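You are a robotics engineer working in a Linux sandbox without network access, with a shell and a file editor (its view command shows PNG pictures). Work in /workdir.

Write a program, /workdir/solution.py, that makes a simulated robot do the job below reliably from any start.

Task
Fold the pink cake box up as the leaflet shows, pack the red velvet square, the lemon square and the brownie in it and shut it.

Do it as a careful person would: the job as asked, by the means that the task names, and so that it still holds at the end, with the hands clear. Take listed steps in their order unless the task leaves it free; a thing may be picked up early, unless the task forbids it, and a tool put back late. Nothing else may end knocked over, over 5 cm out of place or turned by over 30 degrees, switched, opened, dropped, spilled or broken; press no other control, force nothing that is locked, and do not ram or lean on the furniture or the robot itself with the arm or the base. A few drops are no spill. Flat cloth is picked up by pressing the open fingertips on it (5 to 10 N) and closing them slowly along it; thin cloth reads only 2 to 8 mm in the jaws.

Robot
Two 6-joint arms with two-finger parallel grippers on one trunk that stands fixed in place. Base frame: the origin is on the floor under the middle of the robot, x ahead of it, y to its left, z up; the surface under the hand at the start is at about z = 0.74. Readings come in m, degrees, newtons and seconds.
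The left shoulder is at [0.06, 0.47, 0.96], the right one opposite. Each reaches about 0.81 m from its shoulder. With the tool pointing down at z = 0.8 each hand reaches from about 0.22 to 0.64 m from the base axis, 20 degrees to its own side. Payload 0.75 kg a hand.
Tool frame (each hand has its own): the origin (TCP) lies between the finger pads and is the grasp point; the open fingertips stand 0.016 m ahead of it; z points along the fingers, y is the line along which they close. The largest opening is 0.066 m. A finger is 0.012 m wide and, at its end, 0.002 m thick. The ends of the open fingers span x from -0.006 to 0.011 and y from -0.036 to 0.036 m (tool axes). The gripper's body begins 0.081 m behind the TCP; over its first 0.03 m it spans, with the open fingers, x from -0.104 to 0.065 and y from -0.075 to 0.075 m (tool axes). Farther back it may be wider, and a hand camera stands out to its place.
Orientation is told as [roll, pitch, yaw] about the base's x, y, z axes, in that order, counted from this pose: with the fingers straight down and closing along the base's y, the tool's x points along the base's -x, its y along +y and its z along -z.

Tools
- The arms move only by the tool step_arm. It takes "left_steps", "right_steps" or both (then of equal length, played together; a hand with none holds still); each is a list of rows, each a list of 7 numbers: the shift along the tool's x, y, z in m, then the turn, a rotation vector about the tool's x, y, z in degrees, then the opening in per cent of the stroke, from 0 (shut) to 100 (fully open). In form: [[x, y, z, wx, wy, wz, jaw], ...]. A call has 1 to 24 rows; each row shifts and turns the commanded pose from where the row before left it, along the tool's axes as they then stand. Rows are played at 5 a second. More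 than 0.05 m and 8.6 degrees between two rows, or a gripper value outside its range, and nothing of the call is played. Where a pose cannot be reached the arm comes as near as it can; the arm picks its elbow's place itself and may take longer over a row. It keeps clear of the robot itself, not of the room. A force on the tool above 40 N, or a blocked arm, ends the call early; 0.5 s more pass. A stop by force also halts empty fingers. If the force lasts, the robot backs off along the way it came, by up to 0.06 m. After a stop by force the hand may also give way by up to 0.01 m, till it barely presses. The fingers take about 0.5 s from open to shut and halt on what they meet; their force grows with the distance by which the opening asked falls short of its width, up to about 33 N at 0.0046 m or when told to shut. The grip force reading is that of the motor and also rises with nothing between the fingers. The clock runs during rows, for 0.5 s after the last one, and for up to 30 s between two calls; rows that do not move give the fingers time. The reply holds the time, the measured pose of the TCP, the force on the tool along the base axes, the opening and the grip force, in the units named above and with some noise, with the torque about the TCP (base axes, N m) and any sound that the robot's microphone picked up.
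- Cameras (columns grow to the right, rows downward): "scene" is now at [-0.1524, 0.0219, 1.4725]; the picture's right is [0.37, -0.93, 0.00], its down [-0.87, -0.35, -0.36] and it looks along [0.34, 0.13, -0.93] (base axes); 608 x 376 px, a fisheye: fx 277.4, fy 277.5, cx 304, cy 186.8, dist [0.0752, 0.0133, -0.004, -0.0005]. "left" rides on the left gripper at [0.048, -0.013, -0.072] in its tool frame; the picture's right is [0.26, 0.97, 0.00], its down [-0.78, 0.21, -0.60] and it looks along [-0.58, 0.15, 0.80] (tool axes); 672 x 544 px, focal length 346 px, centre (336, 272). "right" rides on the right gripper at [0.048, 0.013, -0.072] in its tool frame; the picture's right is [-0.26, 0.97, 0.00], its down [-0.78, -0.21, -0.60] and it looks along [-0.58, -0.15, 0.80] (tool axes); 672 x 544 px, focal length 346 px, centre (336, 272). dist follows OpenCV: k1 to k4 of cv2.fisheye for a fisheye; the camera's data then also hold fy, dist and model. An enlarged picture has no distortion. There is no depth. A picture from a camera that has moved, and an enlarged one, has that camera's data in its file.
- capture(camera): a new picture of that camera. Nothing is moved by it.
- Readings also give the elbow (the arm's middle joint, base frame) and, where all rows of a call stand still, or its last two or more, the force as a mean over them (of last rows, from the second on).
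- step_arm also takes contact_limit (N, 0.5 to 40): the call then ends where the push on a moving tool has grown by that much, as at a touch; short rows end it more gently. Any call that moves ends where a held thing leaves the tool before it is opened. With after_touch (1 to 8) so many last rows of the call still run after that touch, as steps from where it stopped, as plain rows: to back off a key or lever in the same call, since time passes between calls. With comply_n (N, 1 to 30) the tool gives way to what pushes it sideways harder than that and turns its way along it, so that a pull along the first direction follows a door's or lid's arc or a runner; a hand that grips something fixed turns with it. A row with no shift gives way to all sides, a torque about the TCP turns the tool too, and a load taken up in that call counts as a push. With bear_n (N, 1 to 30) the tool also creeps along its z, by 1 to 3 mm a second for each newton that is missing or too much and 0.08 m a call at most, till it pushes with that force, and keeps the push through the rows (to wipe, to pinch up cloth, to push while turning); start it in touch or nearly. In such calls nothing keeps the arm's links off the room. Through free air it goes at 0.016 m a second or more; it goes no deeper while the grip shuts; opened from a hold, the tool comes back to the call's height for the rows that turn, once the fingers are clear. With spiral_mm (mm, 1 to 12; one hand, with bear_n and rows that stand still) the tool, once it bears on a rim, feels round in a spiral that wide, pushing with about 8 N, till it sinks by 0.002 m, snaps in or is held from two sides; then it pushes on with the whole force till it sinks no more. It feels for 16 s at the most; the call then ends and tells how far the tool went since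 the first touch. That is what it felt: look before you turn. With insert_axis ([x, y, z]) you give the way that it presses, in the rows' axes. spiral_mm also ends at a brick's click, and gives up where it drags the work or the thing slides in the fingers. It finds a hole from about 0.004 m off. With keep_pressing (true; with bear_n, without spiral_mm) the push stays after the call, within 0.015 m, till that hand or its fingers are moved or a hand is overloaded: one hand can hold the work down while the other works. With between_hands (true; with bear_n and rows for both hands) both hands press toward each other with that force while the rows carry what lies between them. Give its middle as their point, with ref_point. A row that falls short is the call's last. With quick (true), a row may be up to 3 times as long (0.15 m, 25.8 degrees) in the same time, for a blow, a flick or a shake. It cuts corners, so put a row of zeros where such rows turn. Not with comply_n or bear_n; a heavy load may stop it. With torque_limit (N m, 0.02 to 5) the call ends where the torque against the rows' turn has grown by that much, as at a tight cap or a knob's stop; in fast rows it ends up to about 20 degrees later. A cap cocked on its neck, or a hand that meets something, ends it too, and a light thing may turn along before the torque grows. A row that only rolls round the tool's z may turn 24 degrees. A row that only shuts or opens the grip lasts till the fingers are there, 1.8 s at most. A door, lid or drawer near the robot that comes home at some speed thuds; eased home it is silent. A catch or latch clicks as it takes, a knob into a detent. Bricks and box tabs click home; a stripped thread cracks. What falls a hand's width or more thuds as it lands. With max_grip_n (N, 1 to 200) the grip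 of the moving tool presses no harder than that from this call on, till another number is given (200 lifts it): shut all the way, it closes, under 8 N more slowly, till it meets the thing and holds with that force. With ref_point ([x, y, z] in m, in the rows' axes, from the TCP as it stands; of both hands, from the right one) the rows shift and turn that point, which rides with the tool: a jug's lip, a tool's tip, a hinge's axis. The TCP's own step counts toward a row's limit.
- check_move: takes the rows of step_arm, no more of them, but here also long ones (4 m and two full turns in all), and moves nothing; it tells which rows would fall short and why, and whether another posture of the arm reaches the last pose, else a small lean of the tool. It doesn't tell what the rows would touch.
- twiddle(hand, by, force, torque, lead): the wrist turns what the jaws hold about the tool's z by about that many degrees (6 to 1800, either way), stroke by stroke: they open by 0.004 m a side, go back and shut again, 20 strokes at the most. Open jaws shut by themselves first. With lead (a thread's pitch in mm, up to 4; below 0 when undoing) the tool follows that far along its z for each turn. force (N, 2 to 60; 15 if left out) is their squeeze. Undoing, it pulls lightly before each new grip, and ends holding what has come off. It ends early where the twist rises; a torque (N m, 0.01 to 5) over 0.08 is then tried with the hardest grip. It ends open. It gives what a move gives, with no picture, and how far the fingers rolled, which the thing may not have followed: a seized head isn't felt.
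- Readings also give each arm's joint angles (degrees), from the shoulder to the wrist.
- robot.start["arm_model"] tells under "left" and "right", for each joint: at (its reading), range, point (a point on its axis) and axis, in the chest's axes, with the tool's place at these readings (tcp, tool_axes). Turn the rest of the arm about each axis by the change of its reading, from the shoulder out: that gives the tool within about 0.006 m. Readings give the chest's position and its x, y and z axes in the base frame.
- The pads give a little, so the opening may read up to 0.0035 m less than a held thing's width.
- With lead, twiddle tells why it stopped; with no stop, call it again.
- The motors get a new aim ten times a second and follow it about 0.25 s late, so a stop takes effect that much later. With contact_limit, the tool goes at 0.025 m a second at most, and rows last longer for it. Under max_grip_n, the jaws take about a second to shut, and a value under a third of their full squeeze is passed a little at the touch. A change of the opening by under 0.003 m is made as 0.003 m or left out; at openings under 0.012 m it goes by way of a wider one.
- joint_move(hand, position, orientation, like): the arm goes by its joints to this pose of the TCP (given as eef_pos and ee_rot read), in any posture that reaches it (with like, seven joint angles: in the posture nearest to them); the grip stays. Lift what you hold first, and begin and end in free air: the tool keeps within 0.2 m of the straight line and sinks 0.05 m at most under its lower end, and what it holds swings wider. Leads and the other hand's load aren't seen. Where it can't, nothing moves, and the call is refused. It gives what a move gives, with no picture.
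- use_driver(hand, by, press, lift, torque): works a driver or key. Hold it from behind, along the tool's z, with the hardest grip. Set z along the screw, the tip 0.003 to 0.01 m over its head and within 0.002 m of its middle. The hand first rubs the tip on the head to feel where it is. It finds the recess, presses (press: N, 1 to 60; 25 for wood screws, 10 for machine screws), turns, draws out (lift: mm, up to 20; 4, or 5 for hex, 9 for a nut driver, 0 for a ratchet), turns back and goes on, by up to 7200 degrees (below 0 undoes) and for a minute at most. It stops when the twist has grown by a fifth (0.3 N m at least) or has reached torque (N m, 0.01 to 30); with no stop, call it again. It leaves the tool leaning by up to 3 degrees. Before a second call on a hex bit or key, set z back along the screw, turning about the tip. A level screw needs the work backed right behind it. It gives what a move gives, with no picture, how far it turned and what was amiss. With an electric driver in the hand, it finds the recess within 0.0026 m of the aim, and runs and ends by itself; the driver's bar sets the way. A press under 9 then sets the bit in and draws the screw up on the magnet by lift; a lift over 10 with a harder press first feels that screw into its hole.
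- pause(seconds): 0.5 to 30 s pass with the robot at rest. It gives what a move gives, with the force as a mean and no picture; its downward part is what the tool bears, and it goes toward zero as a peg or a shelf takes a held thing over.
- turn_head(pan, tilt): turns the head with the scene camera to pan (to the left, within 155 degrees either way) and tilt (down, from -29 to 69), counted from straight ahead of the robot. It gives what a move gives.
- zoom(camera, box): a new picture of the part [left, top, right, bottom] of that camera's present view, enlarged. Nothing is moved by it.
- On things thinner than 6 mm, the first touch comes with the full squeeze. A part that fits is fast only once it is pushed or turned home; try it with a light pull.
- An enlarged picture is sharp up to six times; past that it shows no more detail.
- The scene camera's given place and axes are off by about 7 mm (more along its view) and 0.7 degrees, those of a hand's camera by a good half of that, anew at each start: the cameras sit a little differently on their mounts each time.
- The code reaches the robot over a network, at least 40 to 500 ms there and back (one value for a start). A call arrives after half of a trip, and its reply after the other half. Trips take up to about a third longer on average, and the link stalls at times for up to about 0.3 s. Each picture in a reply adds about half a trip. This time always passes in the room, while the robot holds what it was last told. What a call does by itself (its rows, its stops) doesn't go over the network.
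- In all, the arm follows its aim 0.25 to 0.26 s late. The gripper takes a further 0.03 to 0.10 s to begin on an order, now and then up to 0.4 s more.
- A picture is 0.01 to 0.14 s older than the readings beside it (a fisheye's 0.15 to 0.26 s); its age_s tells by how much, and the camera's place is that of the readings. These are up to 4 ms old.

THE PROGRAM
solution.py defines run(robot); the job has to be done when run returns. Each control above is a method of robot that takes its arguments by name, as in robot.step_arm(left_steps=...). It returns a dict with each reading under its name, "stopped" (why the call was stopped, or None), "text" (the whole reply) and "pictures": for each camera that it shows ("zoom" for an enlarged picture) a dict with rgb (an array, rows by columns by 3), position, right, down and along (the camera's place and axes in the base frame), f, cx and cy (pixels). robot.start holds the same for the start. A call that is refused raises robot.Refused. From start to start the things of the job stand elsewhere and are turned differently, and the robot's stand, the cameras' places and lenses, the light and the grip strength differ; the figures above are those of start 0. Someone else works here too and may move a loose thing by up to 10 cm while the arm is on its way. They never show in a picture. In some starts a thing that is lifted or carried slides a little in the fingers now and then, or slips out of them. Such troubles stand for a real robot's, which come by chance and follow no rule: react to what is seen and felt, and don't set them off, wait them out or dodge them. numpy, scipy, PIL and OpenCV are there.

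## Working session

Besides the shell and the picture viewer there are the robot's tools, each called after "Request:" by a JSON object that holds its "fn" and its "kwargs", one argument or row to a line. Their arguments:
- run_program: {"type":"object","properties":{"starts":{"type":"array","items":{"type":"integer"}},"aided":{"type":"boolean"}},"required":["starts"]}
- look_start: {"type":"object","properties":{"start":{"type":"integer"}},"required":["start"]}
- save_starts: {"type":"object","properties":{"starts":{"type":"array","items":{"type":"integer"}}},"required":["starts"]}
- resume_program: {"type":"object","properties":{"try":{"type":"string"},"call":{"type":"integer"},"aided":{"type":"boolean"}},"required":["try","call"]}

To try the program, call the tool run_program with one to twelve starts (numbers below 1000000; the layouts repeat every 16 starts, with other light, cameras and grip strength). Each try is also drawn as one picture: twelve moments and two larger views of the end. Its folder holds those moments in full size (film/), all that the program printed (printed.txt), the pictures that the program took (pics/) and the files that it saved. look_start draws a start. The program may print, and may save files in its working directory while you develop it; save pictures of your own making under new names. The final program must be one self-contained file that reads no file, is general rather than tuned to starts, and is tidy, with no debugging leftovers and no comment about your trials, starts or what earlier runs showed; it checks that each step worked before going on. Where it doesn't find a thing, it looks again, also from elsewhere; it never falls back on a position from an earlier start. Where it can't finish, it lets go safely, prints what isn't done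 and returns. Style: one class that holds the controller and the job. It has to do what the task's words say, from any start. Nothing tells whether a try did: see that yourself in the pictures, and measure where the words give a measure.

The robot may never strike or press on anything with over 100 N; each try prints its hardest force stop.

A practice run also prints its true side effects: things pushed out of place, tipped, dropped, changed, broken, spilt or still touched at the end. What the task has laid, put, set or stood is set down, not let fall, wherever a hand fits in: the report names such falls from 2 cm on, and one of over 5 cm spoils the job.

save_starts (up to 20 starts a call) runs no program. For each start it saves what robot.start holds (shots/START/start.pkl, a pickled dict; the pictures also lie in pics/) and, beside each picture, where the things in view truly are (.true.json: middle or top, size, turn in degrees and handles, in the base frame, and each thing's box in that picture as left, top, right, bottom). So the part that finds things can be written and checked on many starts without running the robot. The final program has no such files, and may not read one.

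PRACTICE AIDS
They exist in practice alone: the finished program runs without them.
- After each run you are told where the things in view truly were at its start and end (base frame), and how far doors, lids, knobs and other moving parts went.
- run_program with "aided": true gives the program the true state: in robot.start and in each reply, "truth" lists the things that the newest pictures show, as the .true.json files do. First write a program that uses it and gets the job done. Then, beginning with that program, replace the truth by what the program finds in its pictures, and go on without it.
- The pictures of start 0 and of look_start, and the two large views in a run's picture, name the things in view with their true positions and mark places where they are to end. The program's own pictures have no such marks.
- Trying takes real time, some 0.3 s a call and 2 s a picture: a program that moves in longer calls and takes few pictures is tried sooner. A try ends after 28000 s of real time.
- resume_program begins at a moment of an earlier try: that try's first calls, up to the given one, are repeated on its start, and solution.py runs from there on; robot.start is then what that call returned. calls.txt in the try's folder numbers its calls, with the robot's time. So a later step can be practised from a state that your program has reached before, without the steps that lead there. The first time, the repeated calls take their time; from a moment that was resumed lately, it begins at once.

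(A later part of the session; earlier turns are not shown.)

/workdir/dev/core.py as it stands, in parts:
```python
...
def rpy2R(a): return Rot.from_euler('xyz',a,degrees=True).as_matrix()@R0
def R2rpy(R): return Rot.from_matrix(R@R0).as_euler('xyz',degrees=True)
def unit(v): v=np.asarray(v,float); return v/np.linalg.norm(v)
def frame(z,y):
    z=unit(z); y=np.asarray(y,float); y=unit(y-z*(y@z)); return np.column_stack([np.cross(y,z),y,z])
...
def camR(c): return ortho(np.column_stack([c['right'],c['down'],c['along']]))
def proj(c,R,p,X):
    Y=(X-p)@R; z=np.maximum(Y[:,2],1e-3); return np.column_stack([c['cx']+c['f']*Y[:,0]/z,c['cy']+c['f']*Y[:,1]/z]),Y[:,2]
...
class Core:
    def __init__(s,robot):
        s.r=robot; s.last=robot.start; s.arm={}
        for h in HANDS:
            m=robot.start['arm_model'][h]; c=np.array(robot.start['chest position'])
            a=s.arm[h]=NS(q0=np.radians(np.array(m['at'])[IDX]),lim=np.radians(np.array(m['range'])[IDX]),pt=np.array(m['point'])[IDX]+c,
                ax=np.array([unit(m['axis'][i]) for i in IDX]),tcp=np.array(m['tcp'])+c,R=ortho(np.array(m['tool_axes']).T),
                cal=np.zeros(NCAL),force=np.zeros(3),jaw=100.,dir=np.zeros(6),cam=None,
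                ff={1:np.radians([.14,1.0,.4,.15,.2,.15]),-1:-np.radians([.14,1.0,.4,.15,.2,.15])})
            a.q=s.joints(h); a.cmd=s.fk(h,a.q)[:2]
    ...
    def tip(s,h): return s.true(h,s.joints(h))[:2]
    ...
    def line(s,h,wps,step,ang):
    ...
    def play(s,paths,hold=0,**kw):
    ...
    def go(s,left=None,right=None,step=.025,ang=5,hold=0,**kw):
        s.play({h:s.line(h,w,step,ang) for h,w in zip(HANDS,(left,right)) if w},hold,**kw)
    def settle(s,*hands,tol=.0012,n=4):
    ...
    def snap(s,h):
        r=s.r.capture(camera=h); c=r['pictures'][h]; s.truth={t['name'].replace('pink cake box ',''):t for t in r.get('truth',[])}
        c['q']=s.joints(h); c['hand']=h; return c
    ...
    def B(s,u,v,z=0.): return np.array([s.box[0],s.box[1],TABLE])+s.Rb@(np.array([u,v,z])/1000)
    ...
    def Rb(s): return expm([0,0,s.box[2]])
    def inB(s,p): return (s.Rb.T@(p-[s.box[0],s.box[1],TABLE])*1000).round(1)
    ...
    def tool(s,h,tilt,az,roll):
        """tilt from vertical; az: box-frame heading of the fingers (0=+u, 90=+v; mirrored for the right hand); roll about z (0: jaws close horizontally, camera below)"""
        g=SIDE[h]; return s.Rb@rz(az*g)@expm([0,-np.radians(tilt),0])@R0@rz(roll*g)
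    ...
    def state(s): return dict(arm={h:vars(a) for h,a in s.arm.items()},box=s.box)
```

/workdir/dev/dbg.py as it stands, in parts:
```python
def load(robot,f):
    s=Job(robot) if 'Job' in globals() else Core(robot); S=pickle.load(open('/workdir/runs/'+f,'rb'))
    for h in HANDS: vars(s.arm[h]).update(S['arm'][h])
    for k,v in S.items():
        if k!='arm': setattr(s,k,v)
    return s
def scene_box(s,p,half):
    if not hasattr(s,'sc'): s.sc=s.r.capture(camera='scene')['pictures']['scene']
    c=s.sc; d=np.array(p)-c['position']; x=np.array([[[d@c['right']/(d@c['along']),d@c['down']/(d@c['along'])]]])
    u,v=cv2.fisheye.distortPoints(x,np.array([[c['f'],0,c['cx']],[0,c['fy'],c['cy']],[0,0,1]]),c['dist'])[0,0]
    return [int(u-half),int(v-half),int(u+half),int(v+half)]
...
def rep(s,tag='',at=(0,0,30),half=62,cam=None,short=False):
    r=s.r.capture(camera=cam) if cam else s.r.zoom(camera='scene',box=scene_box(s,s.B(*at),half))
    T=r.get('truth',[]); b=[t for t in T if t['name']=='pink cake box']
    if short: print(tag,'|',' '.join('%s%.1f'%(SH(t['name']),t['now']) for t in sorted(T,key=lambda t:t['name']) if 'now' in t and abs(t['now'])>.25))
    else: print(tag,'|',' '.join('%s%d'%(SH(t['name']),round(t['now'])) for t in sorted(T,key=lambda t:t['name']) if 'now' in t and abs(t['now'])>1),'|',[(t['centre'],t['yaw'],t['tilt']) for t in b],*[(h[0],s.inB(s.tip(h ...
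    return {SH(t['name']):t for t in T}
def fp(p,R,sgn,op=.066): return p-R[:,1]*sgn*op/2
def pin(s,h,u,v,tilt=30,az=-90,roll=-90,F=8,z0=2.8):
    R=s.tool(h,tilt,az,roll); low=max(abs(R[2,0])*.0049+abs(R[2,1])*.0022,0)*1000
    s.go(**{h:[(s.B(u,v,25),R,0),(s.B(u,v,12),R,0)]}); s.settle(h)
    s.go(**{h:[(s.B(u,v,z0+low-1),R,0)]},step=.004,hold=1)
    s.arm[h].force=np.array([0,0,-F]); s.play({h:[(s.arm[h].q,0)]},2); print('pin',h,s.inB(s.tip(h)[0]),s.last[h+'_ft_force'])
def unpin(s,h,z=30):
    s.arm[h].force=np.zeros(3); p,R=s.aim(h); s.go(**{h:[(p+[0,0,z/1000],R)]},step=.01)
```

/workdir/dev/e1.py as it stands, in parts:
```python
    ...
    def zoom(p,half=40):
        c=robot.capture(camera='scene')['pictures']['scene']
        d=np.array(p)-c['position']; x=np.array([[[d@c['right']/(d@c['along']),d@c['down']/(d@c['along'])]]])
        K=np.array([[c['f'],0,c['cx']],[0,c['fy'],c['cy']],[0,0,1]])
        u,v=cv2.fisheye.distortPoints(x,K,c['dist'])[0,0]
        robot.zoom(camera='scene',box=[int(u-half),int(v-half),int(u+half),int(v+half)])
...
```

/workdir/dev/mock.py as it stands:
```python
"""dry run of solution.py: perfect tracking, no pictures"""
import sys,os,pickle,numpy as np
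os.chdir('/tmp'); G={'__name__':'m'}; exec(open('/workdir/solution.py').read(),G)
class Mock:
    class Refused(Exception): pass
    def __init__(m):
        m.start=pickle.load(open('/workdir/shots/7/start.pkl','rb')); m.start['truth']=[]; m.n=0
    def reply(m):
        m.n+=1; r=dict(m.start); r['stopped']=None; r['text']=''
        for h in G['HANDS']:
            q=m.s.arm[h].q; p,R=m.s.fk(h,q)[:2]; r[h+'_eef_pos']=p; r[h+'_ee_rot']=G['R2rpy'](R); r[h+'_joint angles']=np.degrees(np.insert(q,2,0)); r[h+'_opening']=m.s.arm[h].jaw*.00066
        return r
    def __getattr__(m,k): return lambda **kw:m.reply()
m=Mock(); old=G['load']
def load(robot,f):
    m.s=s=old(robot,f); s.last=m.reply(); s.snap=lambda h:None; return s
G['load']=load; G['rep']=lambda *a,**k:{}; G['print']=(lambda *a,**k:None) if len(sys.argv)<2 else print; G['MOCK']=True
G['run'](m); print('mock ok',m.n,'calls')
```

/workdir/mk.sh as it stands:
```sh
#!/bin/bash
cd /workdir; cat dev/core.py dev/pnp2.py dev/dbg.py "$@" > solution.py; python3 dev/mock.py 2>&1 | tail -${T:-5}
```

View /workdir/runs/002_start0/pics/005_zoom.png

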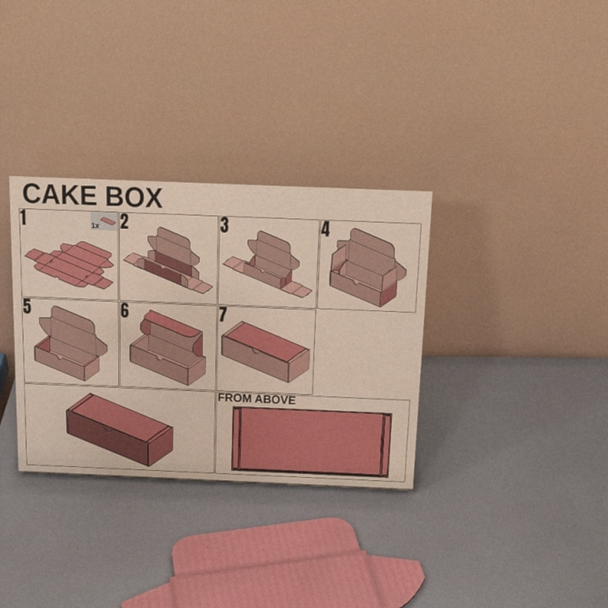

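View /workdir/runs/002_start0/pics/006_zoom.png

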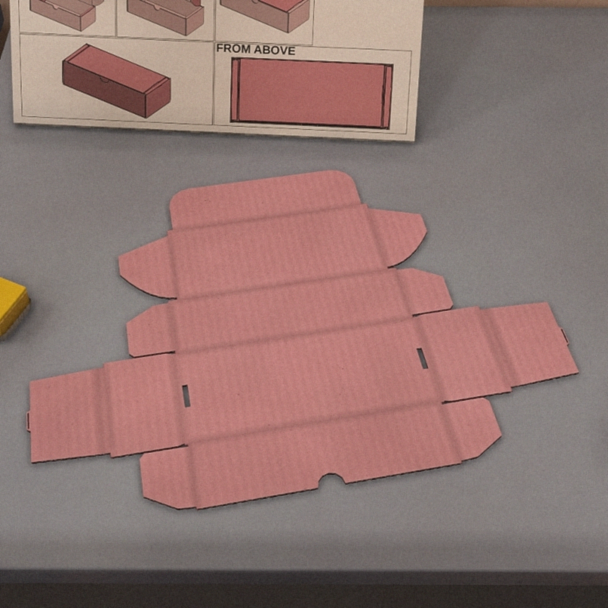

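```bash
cd /workdir; cat > dev/e9.py <<'EOF'
def arc(s,h,u,vh,rad,top,F,tilt=15,cam=None):
    g=SIDE[h]; o=HANDS[h=='left']; R=s.tool(h,tilt,-90,-90); W=lambda v,z:(fp(s.B(u,g*v,z),R,g),R,100); v=vh+rad
    f=lambda:s.inB(s.tip(h)[0]+s.tip(h)[1][:,1]*.033*g)
    z0=2.2*np.sin(np.radians(tilt)); print('arc',h,u,v,tilt,F,top)
    s.go(**{h:[W(v+3,60),W(v+3,7)]}); s.settle(h,tol=.0008)
    s.go(**{h:[W(v+3,z0-.5)]},step=.002,hold=1)
    s.go(**{h:[W(v,z0)]},step=.001,hold=1); print(f(),s.last[h+'_ft_force'])
    f0=s.arm[o].force.copy()
    for th in range(0,top+1,5):
        t=np.radians(th); s.arm[h].force=s.Rb@[0,-g*F*np.cos(t),-F*np.sin(t)]; s.arm[o].force=f0+s.Rb@[0,g*F*np.cos(t)*.6,0]
        s.play({h:s.line(h,[W(vh+rad*np.cos(t),z0+rad*np.sin(t))],.003,5),o:[(s.arm[o].q,0)]})
        if th%15==0: rep(s,f'{th} {f()} {s.last[h+"_ft_force"]}',cam=h,short=True)
    s.arm[h].force=np.zeros(3); s.arm[o].force=f0
    s.play({h:s.line(h,[W(vh+(rad+8)*np.cos(t),z0+(rad+8)*np.sin(t)),W(vh+(rad+8)*np.cos(t),rad+30),W(v,rad+30)],.01,5),o:[(s.arm[o].q,0)]}); rep(s,'rel',cam=h,short=True)
def run(robot):
    s=load(robot,'008_start7/state.pkl')
    pin(s,'right',70,40,tilt=35,F=12)
    arc(s,'left',68,105,39,60,8)
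    unpin(s,'right',20); pin(s,'right',-70,40,tilt=35,F=12)
    arc(s,'left',-68,105,39,105,8)
    unpin(s,'right',20); pin(s,'right',0,40,tilt=35,F=12)
    arc(s,'left',24,169,58.6,120,6)
    rep(s,'end')
    pickle.dump(s.state(),open('state.pkl','wb'))
EOF
./mk.sh dev/e9.py
```

```text
mock ok 84 calls
```

Request:
{"fn": "resume_program", "kwargs": {
  "try": "runs/008_start7",
  "call": 47,
  "aided": true
}}

```text
start 7: the program ran to its end; ended at 192 s after 130 calls; force stops 2, the hardest at 40 N; side effects: cake box is still touched; picture: runs/016_start7/film.png
truly, at the start (base frame, m): pink cake box middle [0.347, -0.011, 0.741], turned -82.0 degrees; red velvet square middle [0.338, 0.334, 0.755], turned 145.0 degrees; pink cake box inside top [0.351, -0.011, 0.743], turned -82.0 degrees; lemon square middle [0.418, 0.264, 0.754], turned 124.0 degrees; brownie middle [0.433, -0.307, 0.752], turned -84.0 degrees; pink cake box front wall middle [0.275, -0.021, 0.741], turned to -0.0 degrees (shut 90.0, open 0.0); pink cake box right front ear middle [0.294, -0.144, 0.741], turned to -0.0 degrees (shut 90.0, open 0.0); pink cake box right outer wall middle [0.367, -0.147, 0.741], turned to -0.0 degrees (shut 90.0, open 0.0); pink cake box right wall top middle [0.371, -0.179, 0.741], turned to -0.0 degrees (shut 90.0, open 0.0); pink cake box back wall middle [0.42, -0.001, 0.741], turned to -0.0 degrees (shut 90.0, open 0.0); pink cake box right back ear middle [0.436, -0.124, 0.741], turned to 0.0 degrees (shut 90.0, open 0.0); pink cake box left front ear middle [0.259, 0.101, 0.741], turned to -0.0 degrees (shut 90.0, open 0.0); pink cake box right inner wall middle [0.376, -0.211, 0.741], turned to 0.0 degrees (shut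 90.0, open 0.0); pink cake box left outer wall middle [0.328, 0.125, 0.741], turned to -0.0 degrees (shut 90.0, open 0.0); pink cake box left back ear middle [0.401, 0.121, 0.741], turned to 0.0 degrees (shut 90.0, open 0.0); pink cake box lid middle [0.491, 0.009, 0.741], turned to -0.0 degrees (shut 90.0, open 0.0)
truly, at the end (base frame, m): pink cake box middle [0.355, -0.023, 0.741], turned -82.0 degrees; red velvet square middle [0.338, 0.334, 0.755], turned 145.0 degrees; pink cake box inside top [0.359, -0.022, 0.743], turned -82.0 degrees; lemon square middle [0.418, 0.264, 0.754], turned 124.0 degrees; brownie middle [0.433, -0.307, 0.752], turned -84.0 degrees; pink cake box back wall middle [0.428, -0.012, 0.741], turned to -0.0 degrees (shut 90.0, open 0.0); pink cake box front wall middle [0.283, -0.034, 0.742], turned to 0.0 degrees (shut 90.0, open 0.0); pink cake box left outer wall middle [0.335, 0.113, 0.742], turned to 0.0 degrees (shut 90.0, open 0.0); pink cake box left back ear middle [0.408, 0.108, 0.751], turned to 29.1 degrees (shut 90.0, open 0.0); pink cake box left front ear middle [0.267, 0.089, 0.742], turned to 0.0 degrees (shut 90.0, open 0.0); pink cake box left inner wall middle [0.326, 0.176, 0.742], turned to -0.0 degrees (shut 90.0, open 0.0); pink cake box left wall top middle [0.331, 0.145, 0.742], turned to -0.0 degrees (shut 90.0, open 0.0); pink cake box lid middle [0.498, -0.002, 0.742], turned to 0.0 degrees (shut 90.0, open 0.0); pink cake box left lid wing middle [0.48, 0.115, 0.742], turned to 0.0 degrees (shut 90.0, open 0.0); pink cake box right outer wall middle [0.375, -0.159, 0.741], turned to 0.0 degrees (shut 90.0, open 0.0); pink cake box right back ear middle [0.444, -0.135, 0.742], turned to 0.0 degrees (shut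 90.0, open 0.0)
truly, parts that move: pink cake box front wall turns from 90 (shut) to 0 (open) degrees: -0 at the start, -0 to -0 on the way, 0 at the end; pink cake box right front ear turns from 90 (shut) to 0 (open) degrees: -0 at the start, -0 to -0 on the way, 0 at the end; pink cake box right outer wall turns from 90 (shut) to 0 (open) degrees: -0 at the start, -0 to -0 on the way, 0 at the end; pink cake box right wall top turns from 90 (shut) to 0 (open) degrees: -0 at the start, -0 to -0 on the way, -0 at the end; pink cake box back wall turns from 90 (shut) to 0 (open) degrees: -0 at the start, -0 to -0 on the way, -0 at the end; pink cake box right back ear turns from 90 (shut) to 0 (open) degrees: 0 at the start, 0 to 0 on the way, 0 at the end; pink cake box left front ear turns from 90 (shut) to 0 (open) degrees: -0 at the start, -0 to 14.7 on the way, 0 at the end; pink cake box right inner wall turns from 90 (shut) to 0 (open) degrees: 0 at the start, 0 to 0 on the way, 0 at the end
pin right [70.6 40.7  2.8] [-3.9, -0.9, 17.4]
arc left 68 144 15 8 60
[ 69.7 144.6   1.3] [-10.5, 11.4, 3.1]
0 [ 69.1 143.6   0.8] [-9.7, 27.3, 7.1] | 
15 [ 68.3 143.1   4.7] [-0.7, 19.2, -7.4] | Lbacear6.1
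30 [ 68.3 138.3  19.4] [-4.3, 19.5, -0.5] | Lbacear30.1
45 [ 66.4 123.1  35.2] [-1.6, 8.4, -2.2] | Lbacear59.7
60 [ 58.7 119.3  28.3] [-11.0, 11.5, 2.0] | Lbacear29.1
rel | Lbacear29.1
pin right [-71.   39.    3.4] [-2.6, -0.5, 17.1]
arc left -68 144 15 8 105
[-67.6 143.1   1.3] [-6.8, 11.2, 4.0]
0 [-68.9 140.6   1.2] [-6.5, 23.7, 8.9] | Lbacear29.1
15 [-68.8 140.    6.3] [-0.8, 15.6, -10.0] | Lbacear29.1 Lfroear7.6
30 [-72.8 126.3  23. ] [-1.2, 3.4, -8.3] | Lbacear29.1
45 [-72.9 124.   28.4] [-1.9, 2.6, -7.8] | Lbacear29.1
60 [-72.1 122.7  30. ] [-6.5, 11.1, 2.7] | Lbacear29.1
75 [-71.4 119.1  31. ] [-7.8, 16.4, 4.3] | Lbacear29.1
90 [-68.6 118.7  30.3] [-11.9, 25.3, 6.8] | Lbacear29.1
STOP stopped in row 2 (left hand): the force on the tool passed its limit at 40 N (the readings are from after the stop) (hand on the other arm); the commanded pose is now the measured one
105 [-64.2 116.5  31.1] [0.4, 3.8, 3.2] | Lbacear29.1
STOP stopped in row 9 (left hand): the force on the tool passed its limit at 40 N (the readings are from after the stop) (hand on the other arm); the commanded pose is now the measured one
rel | Lbacear29.1
pin right [ 1.  40.3  3.1] [-1.6, 1.8, 19.9]
arc left 24 227.6 15 6 120
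[ 24.5 222.3   2.7] [-9.4, 7.9, 4.0]
0 [ 19.7 210.6   4.7] [-4.5, 4.2, 3.9] | Lbacear29.1
15 [ 20.6 208.4  19.9] [-1.2, 2.1, -9.6] | Lbacear29.1
30 [ 19.2 204.5  32.4] [-2.6, 1.7, -8.3] | Lbacear29.1
45 [ 19.2 198.6  42.9] [-1.0, 1.6, -8.3] | Lbacear29.1
60 [ 19.7 191.3  49. ] [-9.6, 8.8, 2.4] | Lbacear29.1
75 [ 20.5 181.1  53. ] [-9.1, 9.2, 1.2] | Lbacear29.1
90 [ 22.9 169.9  53.2] [-10.8, 9.8, 2.5] | Lbacear29.1
105 [ 25.  159.8  50.5] [-10.5, 10.1, 2.3] | Lbacear29.1
120 [ 26.3 148.9  45.1] [-8.9, 10.9, 2.7] | Lbacear29.1
rel | Lbacear29.1
end | Lbacear29 | [([0.355, -0.023, 0.741], -82.0, 0)] ('l', [27.2, 193.8, 98.1], [3.4, -1.5, 1.0]) ('r', [1.0, 40.3, 3.2], [1.0, 0.4, 0.2])
```

```bash
cd /workdir; sed -n '1,5p;44,75p' runs/016_start7/calls.txt | cut -c1-150; ls runs/016_start7/pics | tr '\n' ' '
```

```text
1 1.3 s joint_move
2 2.8 s joint_move
3 5.0 s step_arm
4 6.1 s step_arm
5 7.2 s step_arm
44 47.9 s capture
45 48.3 s capture
46 55.8 s step_arm
47 57.0 s turn_head
48 60.7 s step_arm
49 61.8 s step_arm
50 63.2 s step_arm
51 64.5 s step_arm
52 68.4 s step_arm
53 69.4 s step_arm
54 70.5 s step_arm
55 71.6 s step_arm
56 72.6 s step_arm
57 74.3 s step_arm
58 75.9 s step_arm
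59 76.8 s step_arm
60 76.9 s capture
61 78.1 s step_arm
62 79.2 s step_arm
63 80.2 s step_arm
64 80.4 s capture
65 81.5 s step_arm
66 82.6 s step_arm
67 83.7 s step_arm
68 83.8 s capture
69 85.0 s step_arm
70 86.0 s step_arm
71 87.1 s step_arm
72 87.2 s capture
73 88.5 s step_arm
74 89.6 s step_arm
75 90.6 s step_arm
073_left.json 073_left.png 078_left.json 078_left.png 082_left.json 082_left.png 087_left.json 087_left.png 091_left.json 091_left.png 094_left.json 094_left.png 113_left.json 113_left.png 117_left.json 117_left.png 122_left.json 122_left.png 126_left.json 126_left.png 131_left.json 131_left.png 135_left.json 135_left.png 140_left.json 140_left.png 144_left.json 144_left.png 147_left.json 147_left.png 166_left.json 166_left.png 170_left.json 170_left.png 175_left.json 175_left.png 179_left.json 179_left.png 184_left.json 184_left.png 188_left.json 188_left.png 192_left.json 192_left.png 197_left.json 197_left.png 201_left.json 201_left.png 203_left.json 203_left.png 204_scene.json 204_scene.png 205_zoom.json 205_zoom.png 
```

View /workdir/runs/016_start7/film.png

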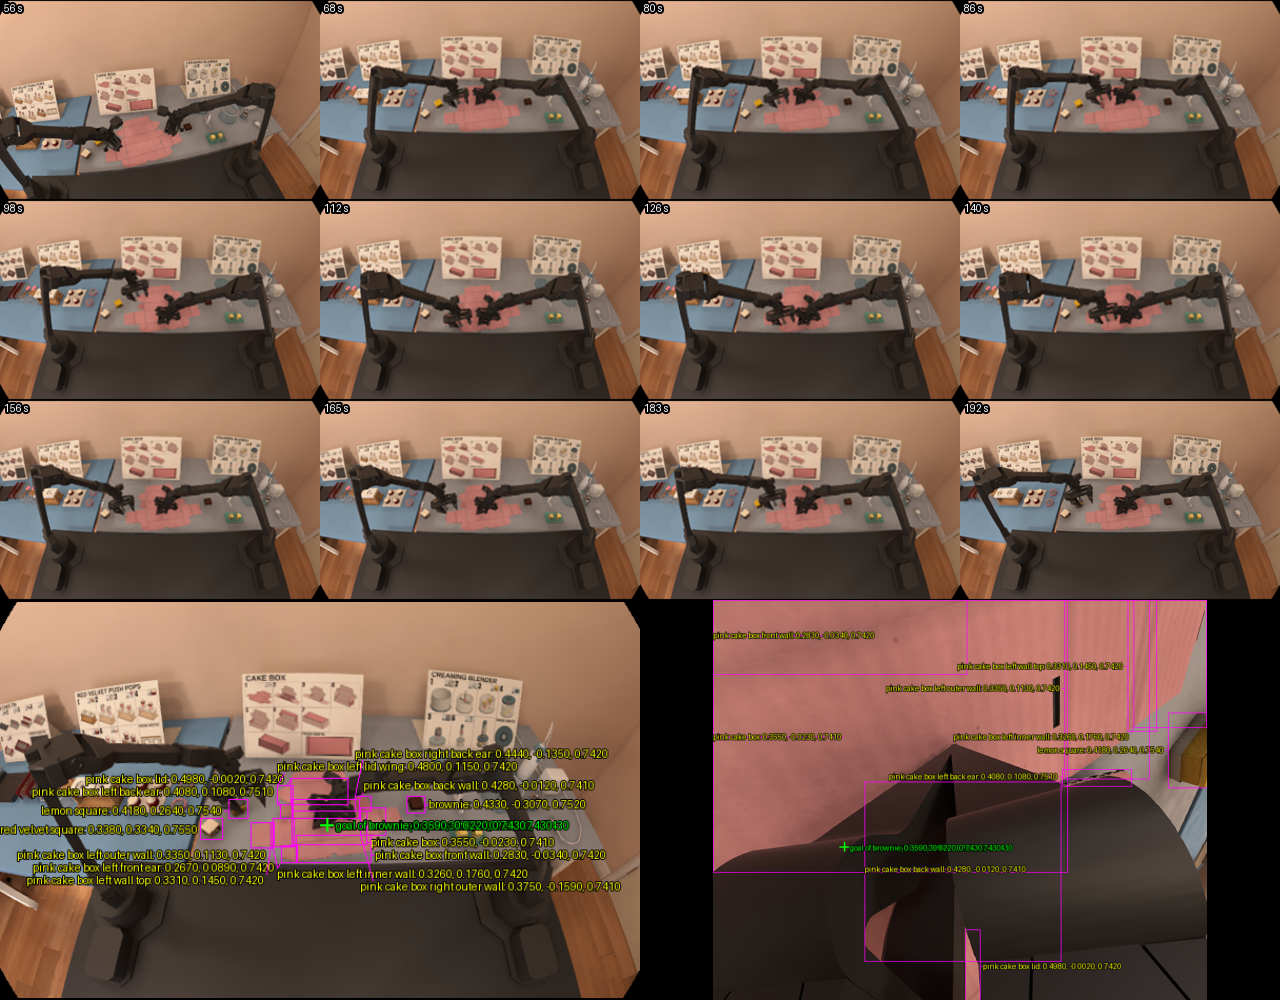

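```bash
cd /workdir; cat >> dev/dbg.py <<'EOF'
class Count:
    def __init__(c,r,n): c.r=r; c.n=n; c.start=r.start; c.Refused=r.Refused
    def __getattr__(c,k):
        def f(**kw): c.n+=1; return getattr(c.r,k)(**kw)
        return f
def mark(s,name):
    print('MARK',name,s.r.n); S=s.state(); S['calls']=s.r.n; pickle.dump(S,open(name+'.pkl','wb'))
_load=load
def load(robot,f):
    s=_load(robot,f); s.r=Count(robot,getattr(s,'calls',47)); return s
EOF
cat > dev/e10.py <<'EOF'
def arc(s,h,u,vh,rad,top,F,tilt=15,cam=None):
    g=SIDE[h]; o=HANDS[h=='left']; R=s.tool(h,tilt,-90,-90); W=lambda v,z:(fp(s.B(u,g*v,z),R,g),R,100); v=vh+rad
    f=lambda:s.inB(s.tip(h)[0]+s.tip(h)[1][:,1]*.033*g)
    z0=2.2*np.sin(np.radians(tilt)); print('arc',h,u,v,tilt,F,top)
    s.go(**{h:[W(v+3,60),W(v+3,7)]}); s.settle(h,tol=.0008)
    s.go(**{h:[W(v+3,z0-.5)]},step=.002,hold=1)
    s.go(**{h:[W(v,z0)]},step=.001,hold=1); print(f(),s.last[h+'_ft_force'])
    f0=s.arm[o].force.copy()
    for th in range(0,top+1,5):
        t=np.radians(th); s.arm[h].force=s.Rb@[0,-g*F*np.cos(t),-F*np.sin(t)]; s.arm[o].force=f0+s.Rb@[0,g*F*np.cos(t)*.6,0]
        s.play({h:s.line(h,[W(vh+rad*np.cos(t),z0+rad*np.sin(t))],.003,5),o:[(s.arm[o].q,0)]})
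        if th%15==0: rep(s,f'{th} {f()}',cam=h,short=True)
    s.arm[h].force=np.zeros(3); s.arm[o].force=f0
    s.play({h:s.line(h,[W(vh+(rad+8)*np.cos(t),z0+(rad+8)*np.sin(t)),W(vh+(rad+8)*np.cos(t),rad+30),W(v,rad+30)],.01,5),o:[(s.arm[o].q,0)]}); rep(s,'rel',cam=h,short=True)
def run(robot):
    s=load(robot,'008_start7/state.pkl')
    pin(s,'right',70,0,tilt=40,F=12)
    arc(s,'left',68,105,39,45,8)
    mark(s,'a')
    h='left'; R=s.tool(h,50,-90,-90); W=lambda v,z:(s.B(68,v,z),R,0); A=lambda th,r=28:W(105+r*np.cos(np.radians(th))+3*np.sin(np.radians(th)),1.4+r*np.sin(np.radians(th))-3*np.cos(np.radians(th)))
    s.go(left=[W(165,40),W(160,7)]); s.settle(h)
    s.go(left=[W(132,7)],step=.005)
    for top in (75,90,105,120,135,150,165):
        s.go(left=[A(t) for t in range(top-45,top+1,15)],step=.005,hold=2); rep(s,f'push {top} {s.inB(s.tip(h)[0])} {s.last["left_ft_force"]}',cam=h,short=True)
        s.go(left=[A(t) for t in range(top,top-61,-15)],step=.005,hold=2); rep(s,f'   back {s.last["left_ft_force"]}',cam=h,short=True)
    s.r.pause(seconds=20); rep(s,'wait',cam=h,short=True)
    mark(s,'b'); rep(s,'end')
EOF
./mk.sh dev/e10.py
```

```text
mock ok 35 calls
```

Request:
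{"fn": "resume_program", "kwargs": {
  "try": "runs/008_start7",
  "call": 47,
  "aided": true
}}

```text
start 7: the program ran to its end; ended at 165 s after 67 calls; force stops 0; side effects: cake box back is still touched; cake box left back ear is still touched; picture: runs/017_start7/film.png
truly, at the start (base frame, m): pink cake box middle [0.347, -0.011, 0.741], turned -82.0 degrees; red velvet square middle [0.338, 0.334, 0.755], turned 145.0 degrees; pink cake box inside top [0.351, -0.011, 0.743], turned -82.0 degrees; lemon square middle [0.418, 0.264, 0.754], turned 124.0 degrees; brownie middle [0.433, -0.307, 0.752], turned -84.0 degrees; pink cake box front wall middle [0.275, -0.021, 0.741], turned to -0.0 degrees (shut 90.0, open 0.0); pink cake box right front ear middle [0.294, -0.144, 0.741], turned to -0.0 degrees (shut 90.0, open 0.0); pink cake box right outer wall middle [0.367, -0.147, 0.741], turned to -0.0 degrees (shut 90.0, open 0.0); pink cake box right wall top middle [0.371, -0.179, 0.741], turned to -0.0 degrees (shut 90.0, open 0.0); pink cake box back wall middle [0.42, -0.001, 0.741], turned to -0.0 degrees (shut 90.0, open 0.0); pink cake box right back ear middle [0.436, -0.124, 0.741], turned to 0.0 degrees (shut 90.0, open 0.0); pink cake box left front ear middle [0.259, 0.101, 0.741], turned to -0.0 degrees (shut 90.0, open 0.0); pink cake box right inner wall middle [0.376, -0.211, 0.741], turned to 0.0 degrees (shut 90.0, open 0.0); pink cake box left outer wall middle [0.328, 0.125, 0.741], turned to -0.0 degrees (shut 90.0, open 0.0); pink cake box left back ear middle [0.401, 0.121, 0.741], turned to 0.0 degrees (shut 90.0, open 0.0); pink cake box lid middle [0.491, 0.009, 0.741], turned to -0.0 degrees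 (shut 90.0, open 0.0)
truly, at the end (base frame, m): pink cake box middle [0.348, -0.015, 0.742], turned -81.0 degrees; red velvet square middle [0.338, 0.334, 0.755], turned 145.0 degrees; pink cake box inside top [0.352, -0.014, 0.743], turned -81.0 degrees; lemon square middle [0.433, 0.249, 0.754], turned 134.0 degrees; brownie middle [0.433, -0.307, 0.752], turned -84.0 degrees; pink cake box back wall middle [0.421, -0.004, 0.741], turned to 0.0 degrees (shut 90.0, open 0.0); pink cake box left back ear middle [0.403, 0.098, 0.76], turned to 95.2 degrees (shut 90.0, open 0.0); pink cake box lid middle [0.491, 0.007, 0.741], turned to 0.0 degrees (shut 90.0, open 0.0); pink cake box left lid wing middle [0.472, 0.123, 0.742], turned to 0.1 degrees (shut 90.0, open 0.0); pink cake box left outer wall middle [0.327, 0.121, 0.742], turned to 0.0 degrees (shut 90.0, open 0.0); pink cake box left wall top middle [0.322, 0.153, 0.742], turned to -0.0 degrees (shut 90.0, open 0.0); pink cake box right back ear middle [0.437, -0.126, 0.742], turned to 0.0 degrees (shut 90.0, open 0.0); pink cake box left inner wall middle [0.318, 0.184, 0.742], turned to -0.0 degrees (shut 90.0, open 0.0); pink cake box right lid wing middle [0.508, -0.109, 0.742], turned to 0.0 degrees (shut 90.0, open 0.0); pink cake box tuck flap middle [0.558, 0.017, 0.742], turned to -0.0 degrees (shut 90.0, open 0.0); pink cake box right outer wall middle [0.369, -0.151, 0.742], turned to 0.0 degrees (shut 90.0, open 0.0)
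truly, parts that move: pink cake box front wall turns from 90 (shut) to 0 (open) degrees: -0 at the start, -0 to -0 on the way, -0 at the end; pink cake box right front ear turns from 90 (shut) to 0 (open) degrees: -0 at the start, -0 to -0 on the way, -0 at the end; pink cake box right outer wall turns from 90 (shut) to 0 (open) degrees: -0 at the start, -0 to -0 on the way, 0 at the end; pink cake box right wall top turns from 90 (shut) to 0 (open) degrees: -0 at the start, -0 to -0 on the way, -0 at the end; pink cake box back wall turns from 90 (shut) to 0 (open) degrees: -0 at the start, -0 to -0 on the way, 0 at the end; pink cake box right back ear turns from 90 (shut) to 0 (open) degrees: 0 at the start, 0 to 0 on the way, 0 at the end; pink cake box left front ear turns from 90 (shut) to 0 (open) degrees: -0 at the start, -0 to -0 on the way, -0 at the end; pink cake box right inner wall turns from 90 (shut) to 0 (open) degrees: 0 at the start, 0 to 0 on the way, 0 at the end
pin right [69.3 -1.3  2.3] [2.1, 5.5, 17.0]
arc left 68 144 15 8 45
[ 68.2 144.7  -0.3] [-9.6, 9.6, 4.6]
0 [ 67.3 143.   -0.3] | 
15 [ 66.9 141.5   3.9] | Lbacear6.8
30 [ 67.1 138.4  16.2] | Lbacear25.5
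45 [ 66.8 122.4  34.5] | Lbacear60.1
rel | Lbacear27.3
MARK a 77
push 75 [ 66.9 117.7  25. ] [-2.2, 3.7, -7.8] | Lbacear61.9
   back [1.9, -1.8, 5.4] | Lbacear31.3
push 90 [ 66.7 110.2  27.3] [-8.4, 7.8, 6.0] | Lbacear77.1
   back [2.7, -2.3, 5.4] | Lbacear38.8
push 105 [ 67.2 102.2  26.6] [-9.6, 8.2, 5.9] | Lbacear93.4
   back [2.1, -2.9, 3.9] | Lbacear47.5
push 120 [67.  96.1 25.2] [-8.9, 7.8, 7.1] | Lbacear107.3
   back [3.1, -1.9, 3.6] | Lbacear55.6
push 135 [67.6 89.4 21.7] [-8.9, 9.1, 7.4] | Lbacear123.6
   back [9.5, -7.2, -9.5] | Lbacear69.4
push 150 [66.6 84.2 18. ] [-8.1, 7.6, 8.5] | Lbacear139.3
   back [7.9, -7.0, -10.3] | Lbacear80.4
push 165 [67.1 79.8 12.3] [-6.8, 6.5, 7.8] | Lbacear156.7
   back [8.5, -7.5, -10.2] | Lbacear97.2
wait | Lbacear95.2
MARK b 112
end | Lbacear95 | [([0.348, -0.015, 0.742], -81.0, 0)] ('l', [68.2, 100.5, 27.2], [0.2, -0.1, -2.1]) ('r', [70.1, -2.9, 2.2], [0.5, -2.9, -1.1])
```

```bash
cd /workdir
cat > dev/top.py <<'EOF'
import pickle,json,numpy as np,cv2,sys
ims=[]
for n in range(16):
    S=pickle.load(open(f'/workdir/shots/{n}/start.pkl','rb')); c=S['pictures']['scene']
    xs=np.arange(.8,.12,-.0025); ys=np.arange(.55,-.55,-.0025)
    X=np.stack(np.broadcast_arrays(xs[:,None],ys[None],.741),-1)-c['position']
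    x=np.stack([X@c['right'],X@c['down']],-1)/(X@c['along'])[...,None]
    uv=cv2.fisheye.distortPoints(x.reshape(1,-1,2),np.array([[c['f'],0,c['cx']],[0,c['fy'],c['cy']],[0,0,1]]),np.array(c['dist'])).reshape(x.shape).astype('f4')
    im=cv2.remap(c['rgb'],uv[...,0],uv[...,1],cv2.INTER_CUBIC); cv2.putText(im,str(n),(5,20),0,.6,(0,255,0),2)
    for xx in(.2,.4,.6): cv2.line(im,(0,int((.8-xx)/.0025)),(8,int((.8-xx)/.0025)),(255,255,0))
    cv2.line(im,(220,262),(220,272),(255,255,0))
    ims.append(im)
cv2.imwrite('/tmp/top.png',np.vstack([np.hstack(ims[k:k+4]) for k in range(0,16,4)])[...,::-1])
EOF
python3 dev/top.py
```

```text
(no output)
```

View /tmp/top.png

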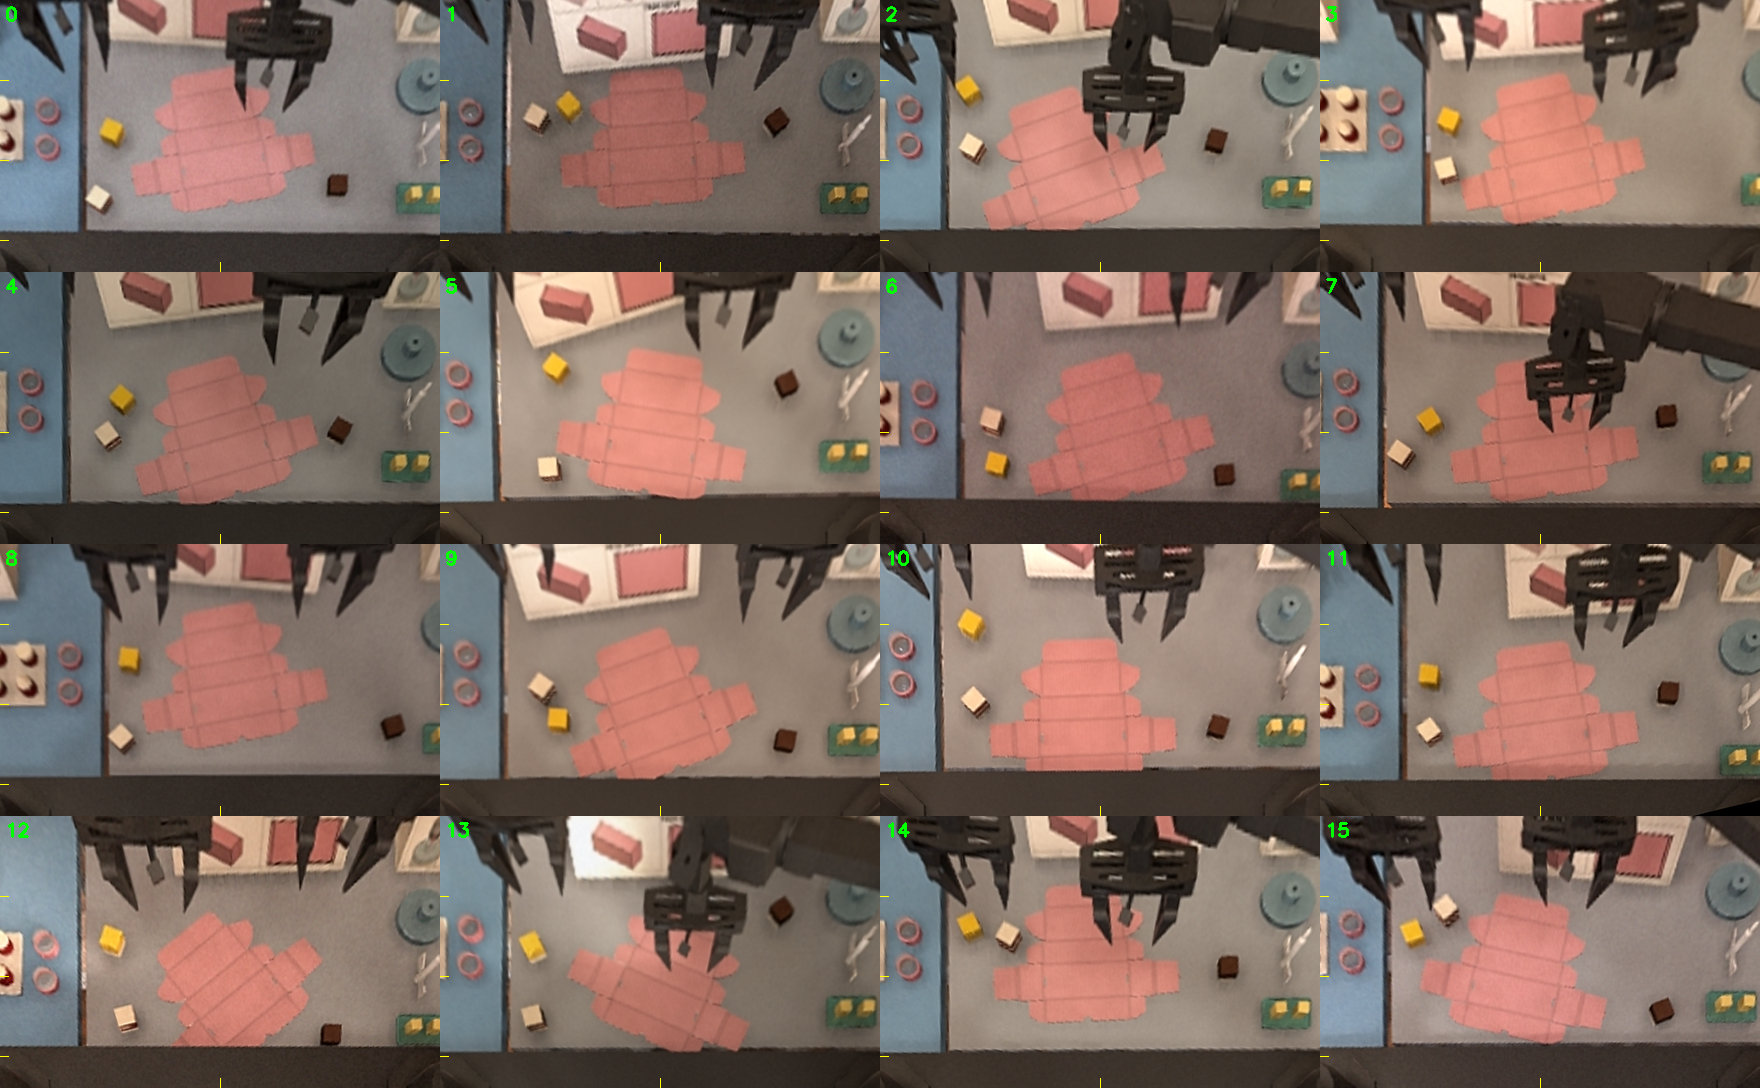

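```bash
cd /workdir; cat > dev/e11.py <<'EOF'
def run(robot):
    s=load(robot,'008_start7/state.pkl'); h='left'
    c=s.r.capture(camera='scene')['pictures']['scene'] if 'MOCK' not in globals() else dict(position=[-.15,0,1.47])
    P=np.array([.36,.0,.86]); d=unit(P-c['position']); out=[]
    s.go(right=[([.3,-.3,.95],rpy2R([0,0,0]))])
    z=unit(np.cross(d,[0,0,1])); z*=-np.sign(z[1]); z=unit(z+[.3,0,-.25]); z=unit(z-d*(z@d))
    for y,jaw in((np.cross(z,d),0),(np.cross(z,d),100),(d,0)):
        R=frame(z,y); print(R2rpy(R))
        s.go(left=[(P+[0,-.05,.03],R,jaw)],hold=4)
        if 'MOCK' in globals(): continue
        r=s.r.zoom(camera='scene',box=scene_box(s,s.tip(h)[0]-.11*z,60))['pictures']['zoom']; out.append((r,s.tip(h)))
    pickle.dump(out,open('grip.pkl','wb'))
EOF
./mk.sh dev/e11.py; python3 dev/mock.py v
```

```text
    ~~~~~~~~^^^
  File "<string>", line 243, in run
  File "<string>", line 95, in go
  File "<string>", line 70, in line
RuntimeError: unreachable left 0.007 [  53.   18.  125.  160.   17. -173.]
  TEXT 
[  93.9929  -50.1022 -180.    ]Traceback (most recent call last):
  File "/workdir/dev/mock.py", line 18, in <module>
    G['run'](m); print('mock ok',m.n,'calls')
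    ~~~~~~~~^^^
  File "<string>", line 243, in run
  File "<string>", line 95, in go
  File "<string>", line 70, in line
RuntimeError: unreachable left 0.007 [  53.   18.  125.  160.   17. -173.]
```

```bash
cd /workdir; sed -i 's/((np.cross(z,d),0),(np.cross(z,d),100),(d,0))/((-np.cross(z,d),0),(-np.cross(z,d),100),(-d,0))/' dev/e11.py; ./mk.sh dev/e11.py; python3 dev/mock.py v
```

```text
mock ok 6 calls
  TEXT 
[-93.9929  50.1022   0.    ]
  TEXT 
  TEXT 
[-93.9929  50.1022   0.    ]
  TEXT 
[  93.3318   39.7817 -174.8013]
  TEXT 
mock ok 6 calls
```

Request:
{"fn": "resume_program", "kwargs": {
  "try": "runs/008_start7",
  "call": 47,
  "aided": true
}}

```text
start 7: the program ran to its end; ended at 77 s after 10 calls; force stops 0; side effects: none; picture: runs/018_start7/film.png
truly, at the start (base frame, m): pink cake box middle [0.347, -0.011, 0.741], turned -82.0 degrees; red velvet square middle [0.338, 0.334, 0.755], turned 145.0 degrees; pink cake box inside top [0.351, -0.011, 0.743], turned -82.0 degrees; lemon square middle [0.418, 0.264, 0.754], turned 124.0 degrees; brownie middle [0.433, -0.307, 0.752], turned -84.0 degrees; pink cake box front wall middle [0.275, -0.021, 0.741], turned to -0.0 degrees (shut 90.0, open 0.0); pink cake box right front ear middle [0.294, -0.144, 0.741], turned to -0.0 degrees (shut 90.0, open 0.0); pink cake box right outer wall middle [0.367, -0.147, 0.741], turned to -0.0 degrees (shut 90.0, open 0.0); pink cake box right wall top middle [0.371, -0.179, 0.741], turned to -0.0 degrees (shut 90.0, open 0.0); pink cake box back wall middle [0.42, -0.001, 0.741], turned to -0.0 degrees (shut 90.0, open 0.0); pink cake box right back ear middle [0.436, -0.124, 0.741], turned to 0.0 degrees (shut 90.0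, open 0.0); pink cake box left front ear middle [0.259, 0.101, 0.741], turned to -0.0 degrees (shut 90.0, open 0.0); pink cake box right inner wall middle [0.376, -0.211, 0.741], turned to 0.0 degrees (shut 90.0, open 0.0); pink cake box left outer wall middle [0.328, 0.125, 0.741], turned to -0.0 degrees (shut 90.0, open 0.0); pink cake box left back ear middle [0.401, 0.121, 0.741], turned to 0.0 degrees (shut 90.0, open 0.0); pink cake box lid middle [0.491, 0.009, 0.741], turned to -0.0 degrees (shut 90.0, open 0.0)
truly, at the end (base frame, m): pink cake box middle [0.347, -0.011, 0.741], turned -82.0 degrees; red velvet square middle [0.338, 0.334, 0.755], turned 145.0 degrees; pink cake box inside top [0.351, -0.011, 0.743], turned -82.0 degrees; lemon square middle [0.418, 0.264, 0.754], turned 124.0 degrees; brownie middle [0.433, -0.307, 0.752], turned -84.0 degrees; pink cake box back wall middle [0.42, -0.001, 0.741], turned to -0.0 degrees (shut 90.0, open 0.0); pink cake box front wall middle [0.275, -0.021, 0.741], turned to -0.0 degrees (shut 90.0, open 0.0); pink cake box right outer wall middle [0.367, -0.147, 0.741], turned to -0.0 degrees (shut 90.0, open 0.0); pink cake box right back ear middle [0.436, -0.124, 0.741], turned to 0.0 degrees (shut 90.0, open 0.0); pink cake box right front ear middle [0.294, -0.144, 0.741], turned to -0.0 degrees (shut 90.0, open 0.0); pink cake box lid middle [0.491, 0.009, 0.741], turned to -0.0 degrees (shut 90.0, open 0.0); pink cake box right wall top middle [0.371, -0.179, 0.741], turned to -0.0 degrees (shut 90.0, open 0.0); pink cake box left back ear middle [0.401, 0.121, 0.741], turned to 0.0 degrees (shut 90.0, open 0.0); pink cake box left outer wall middle [0.328, 0.125, 0.741], turned to -0.0 degrees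 (shut 90.0, open 0.0); pink cake box right lid wing middle [0.506, -0.108, 0.741], turned to 0.0 degrees (shut 90.0, open 0.0); pink cake box left front ear middle [0.259, 0.101, 0.741], turned to -0.0 degrees (shut 90.0, open 0.0)
truly, parts that move: pink cake box front wall turns from 90 (shut) to 0 (open) degrees: -0 at the start, -0 to -0 on the way, -0 at the end; pink cake box right front ear turns from 90 (shut) to 0 (open) degrees: -0 at the start, -0 to -0 on the way, -0 at the end; pink cake box right outer wall turns from 90 (shut) to 0 (open) degrees: -0 at the start, -0 to -0 on the way, -0 at the end; pink cake box right wall top turns from 90 (shut) to 0 (open) degrees: -0 at the start, -0 to -0 on the way, -0 at the end; pink cake box back wall turns from 90 (shut) to 0 (open) degrees: -0 at the start, -0 to -0 on the way, -0 at the end; pink cake box right back ear turns from 90 (shut) to 0 (open) degrees: 0 at the start, 0 to 0 on the way, 0 at the end; pink cake box left front ear turns from 90 (shut) to 0 (open) degrees: -0 at the start, -0 to -0 on the way, -0 at the end; pink cake box right inner wall turns from 90 (shut) to 0 (open) degrees: 0 at the start, 0 to 0 on the way, 0 at the end
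[-94.8813  52.4384   0.0118]
[-94.8813  52.4384   0.0118]
[  93.744    37.402  -173.8392]
```

```bash
cd /workdir; cat > /tmp/g.py <<'EOF'
import pickle,numpy as np,cv2
exec(open('/workdir/dev/core.py').read())
O=pickle.load(open('/workdir/runs/018_start7/grip.pkl','rb')); ims=[]
for k,(c,(p,R)) in enumerate(O):
    im=np.clip((c['rgb']/255.)**.6*255,0,255).astype('u1').copy(); ax=1 if k<2 else 0
    def pt(a,z):
        X=np.zeros(3); X[ax]=a/1000; X[2]=z/1000; return tuple(int(v) for v in proj(c,camR(c),np.array(c['position']),(p+R@X)[None])[0][0])
    for z in range(0,-260,-50): cv2.line(im,pt(-100,z),pt(100,z),(0,255,0),1); cv2.putText(im,str(z),pt(105,z),0,.4,(0,255,0))
    for a in range(-100,101,50): cv2.line(im,pt(a,0),pt(a,-250),(0,255,0),1); cv2.putText(im,'xy'[ax]+str(a),pt(a,15),0,.4,(0,255,0))
    ims.append(im)
cv2.imwrite('/tmp/g.png',np.hstack(ims)[...,::-1])
EOF
python3 /tmp/g.py
```

```text
(no output)
```

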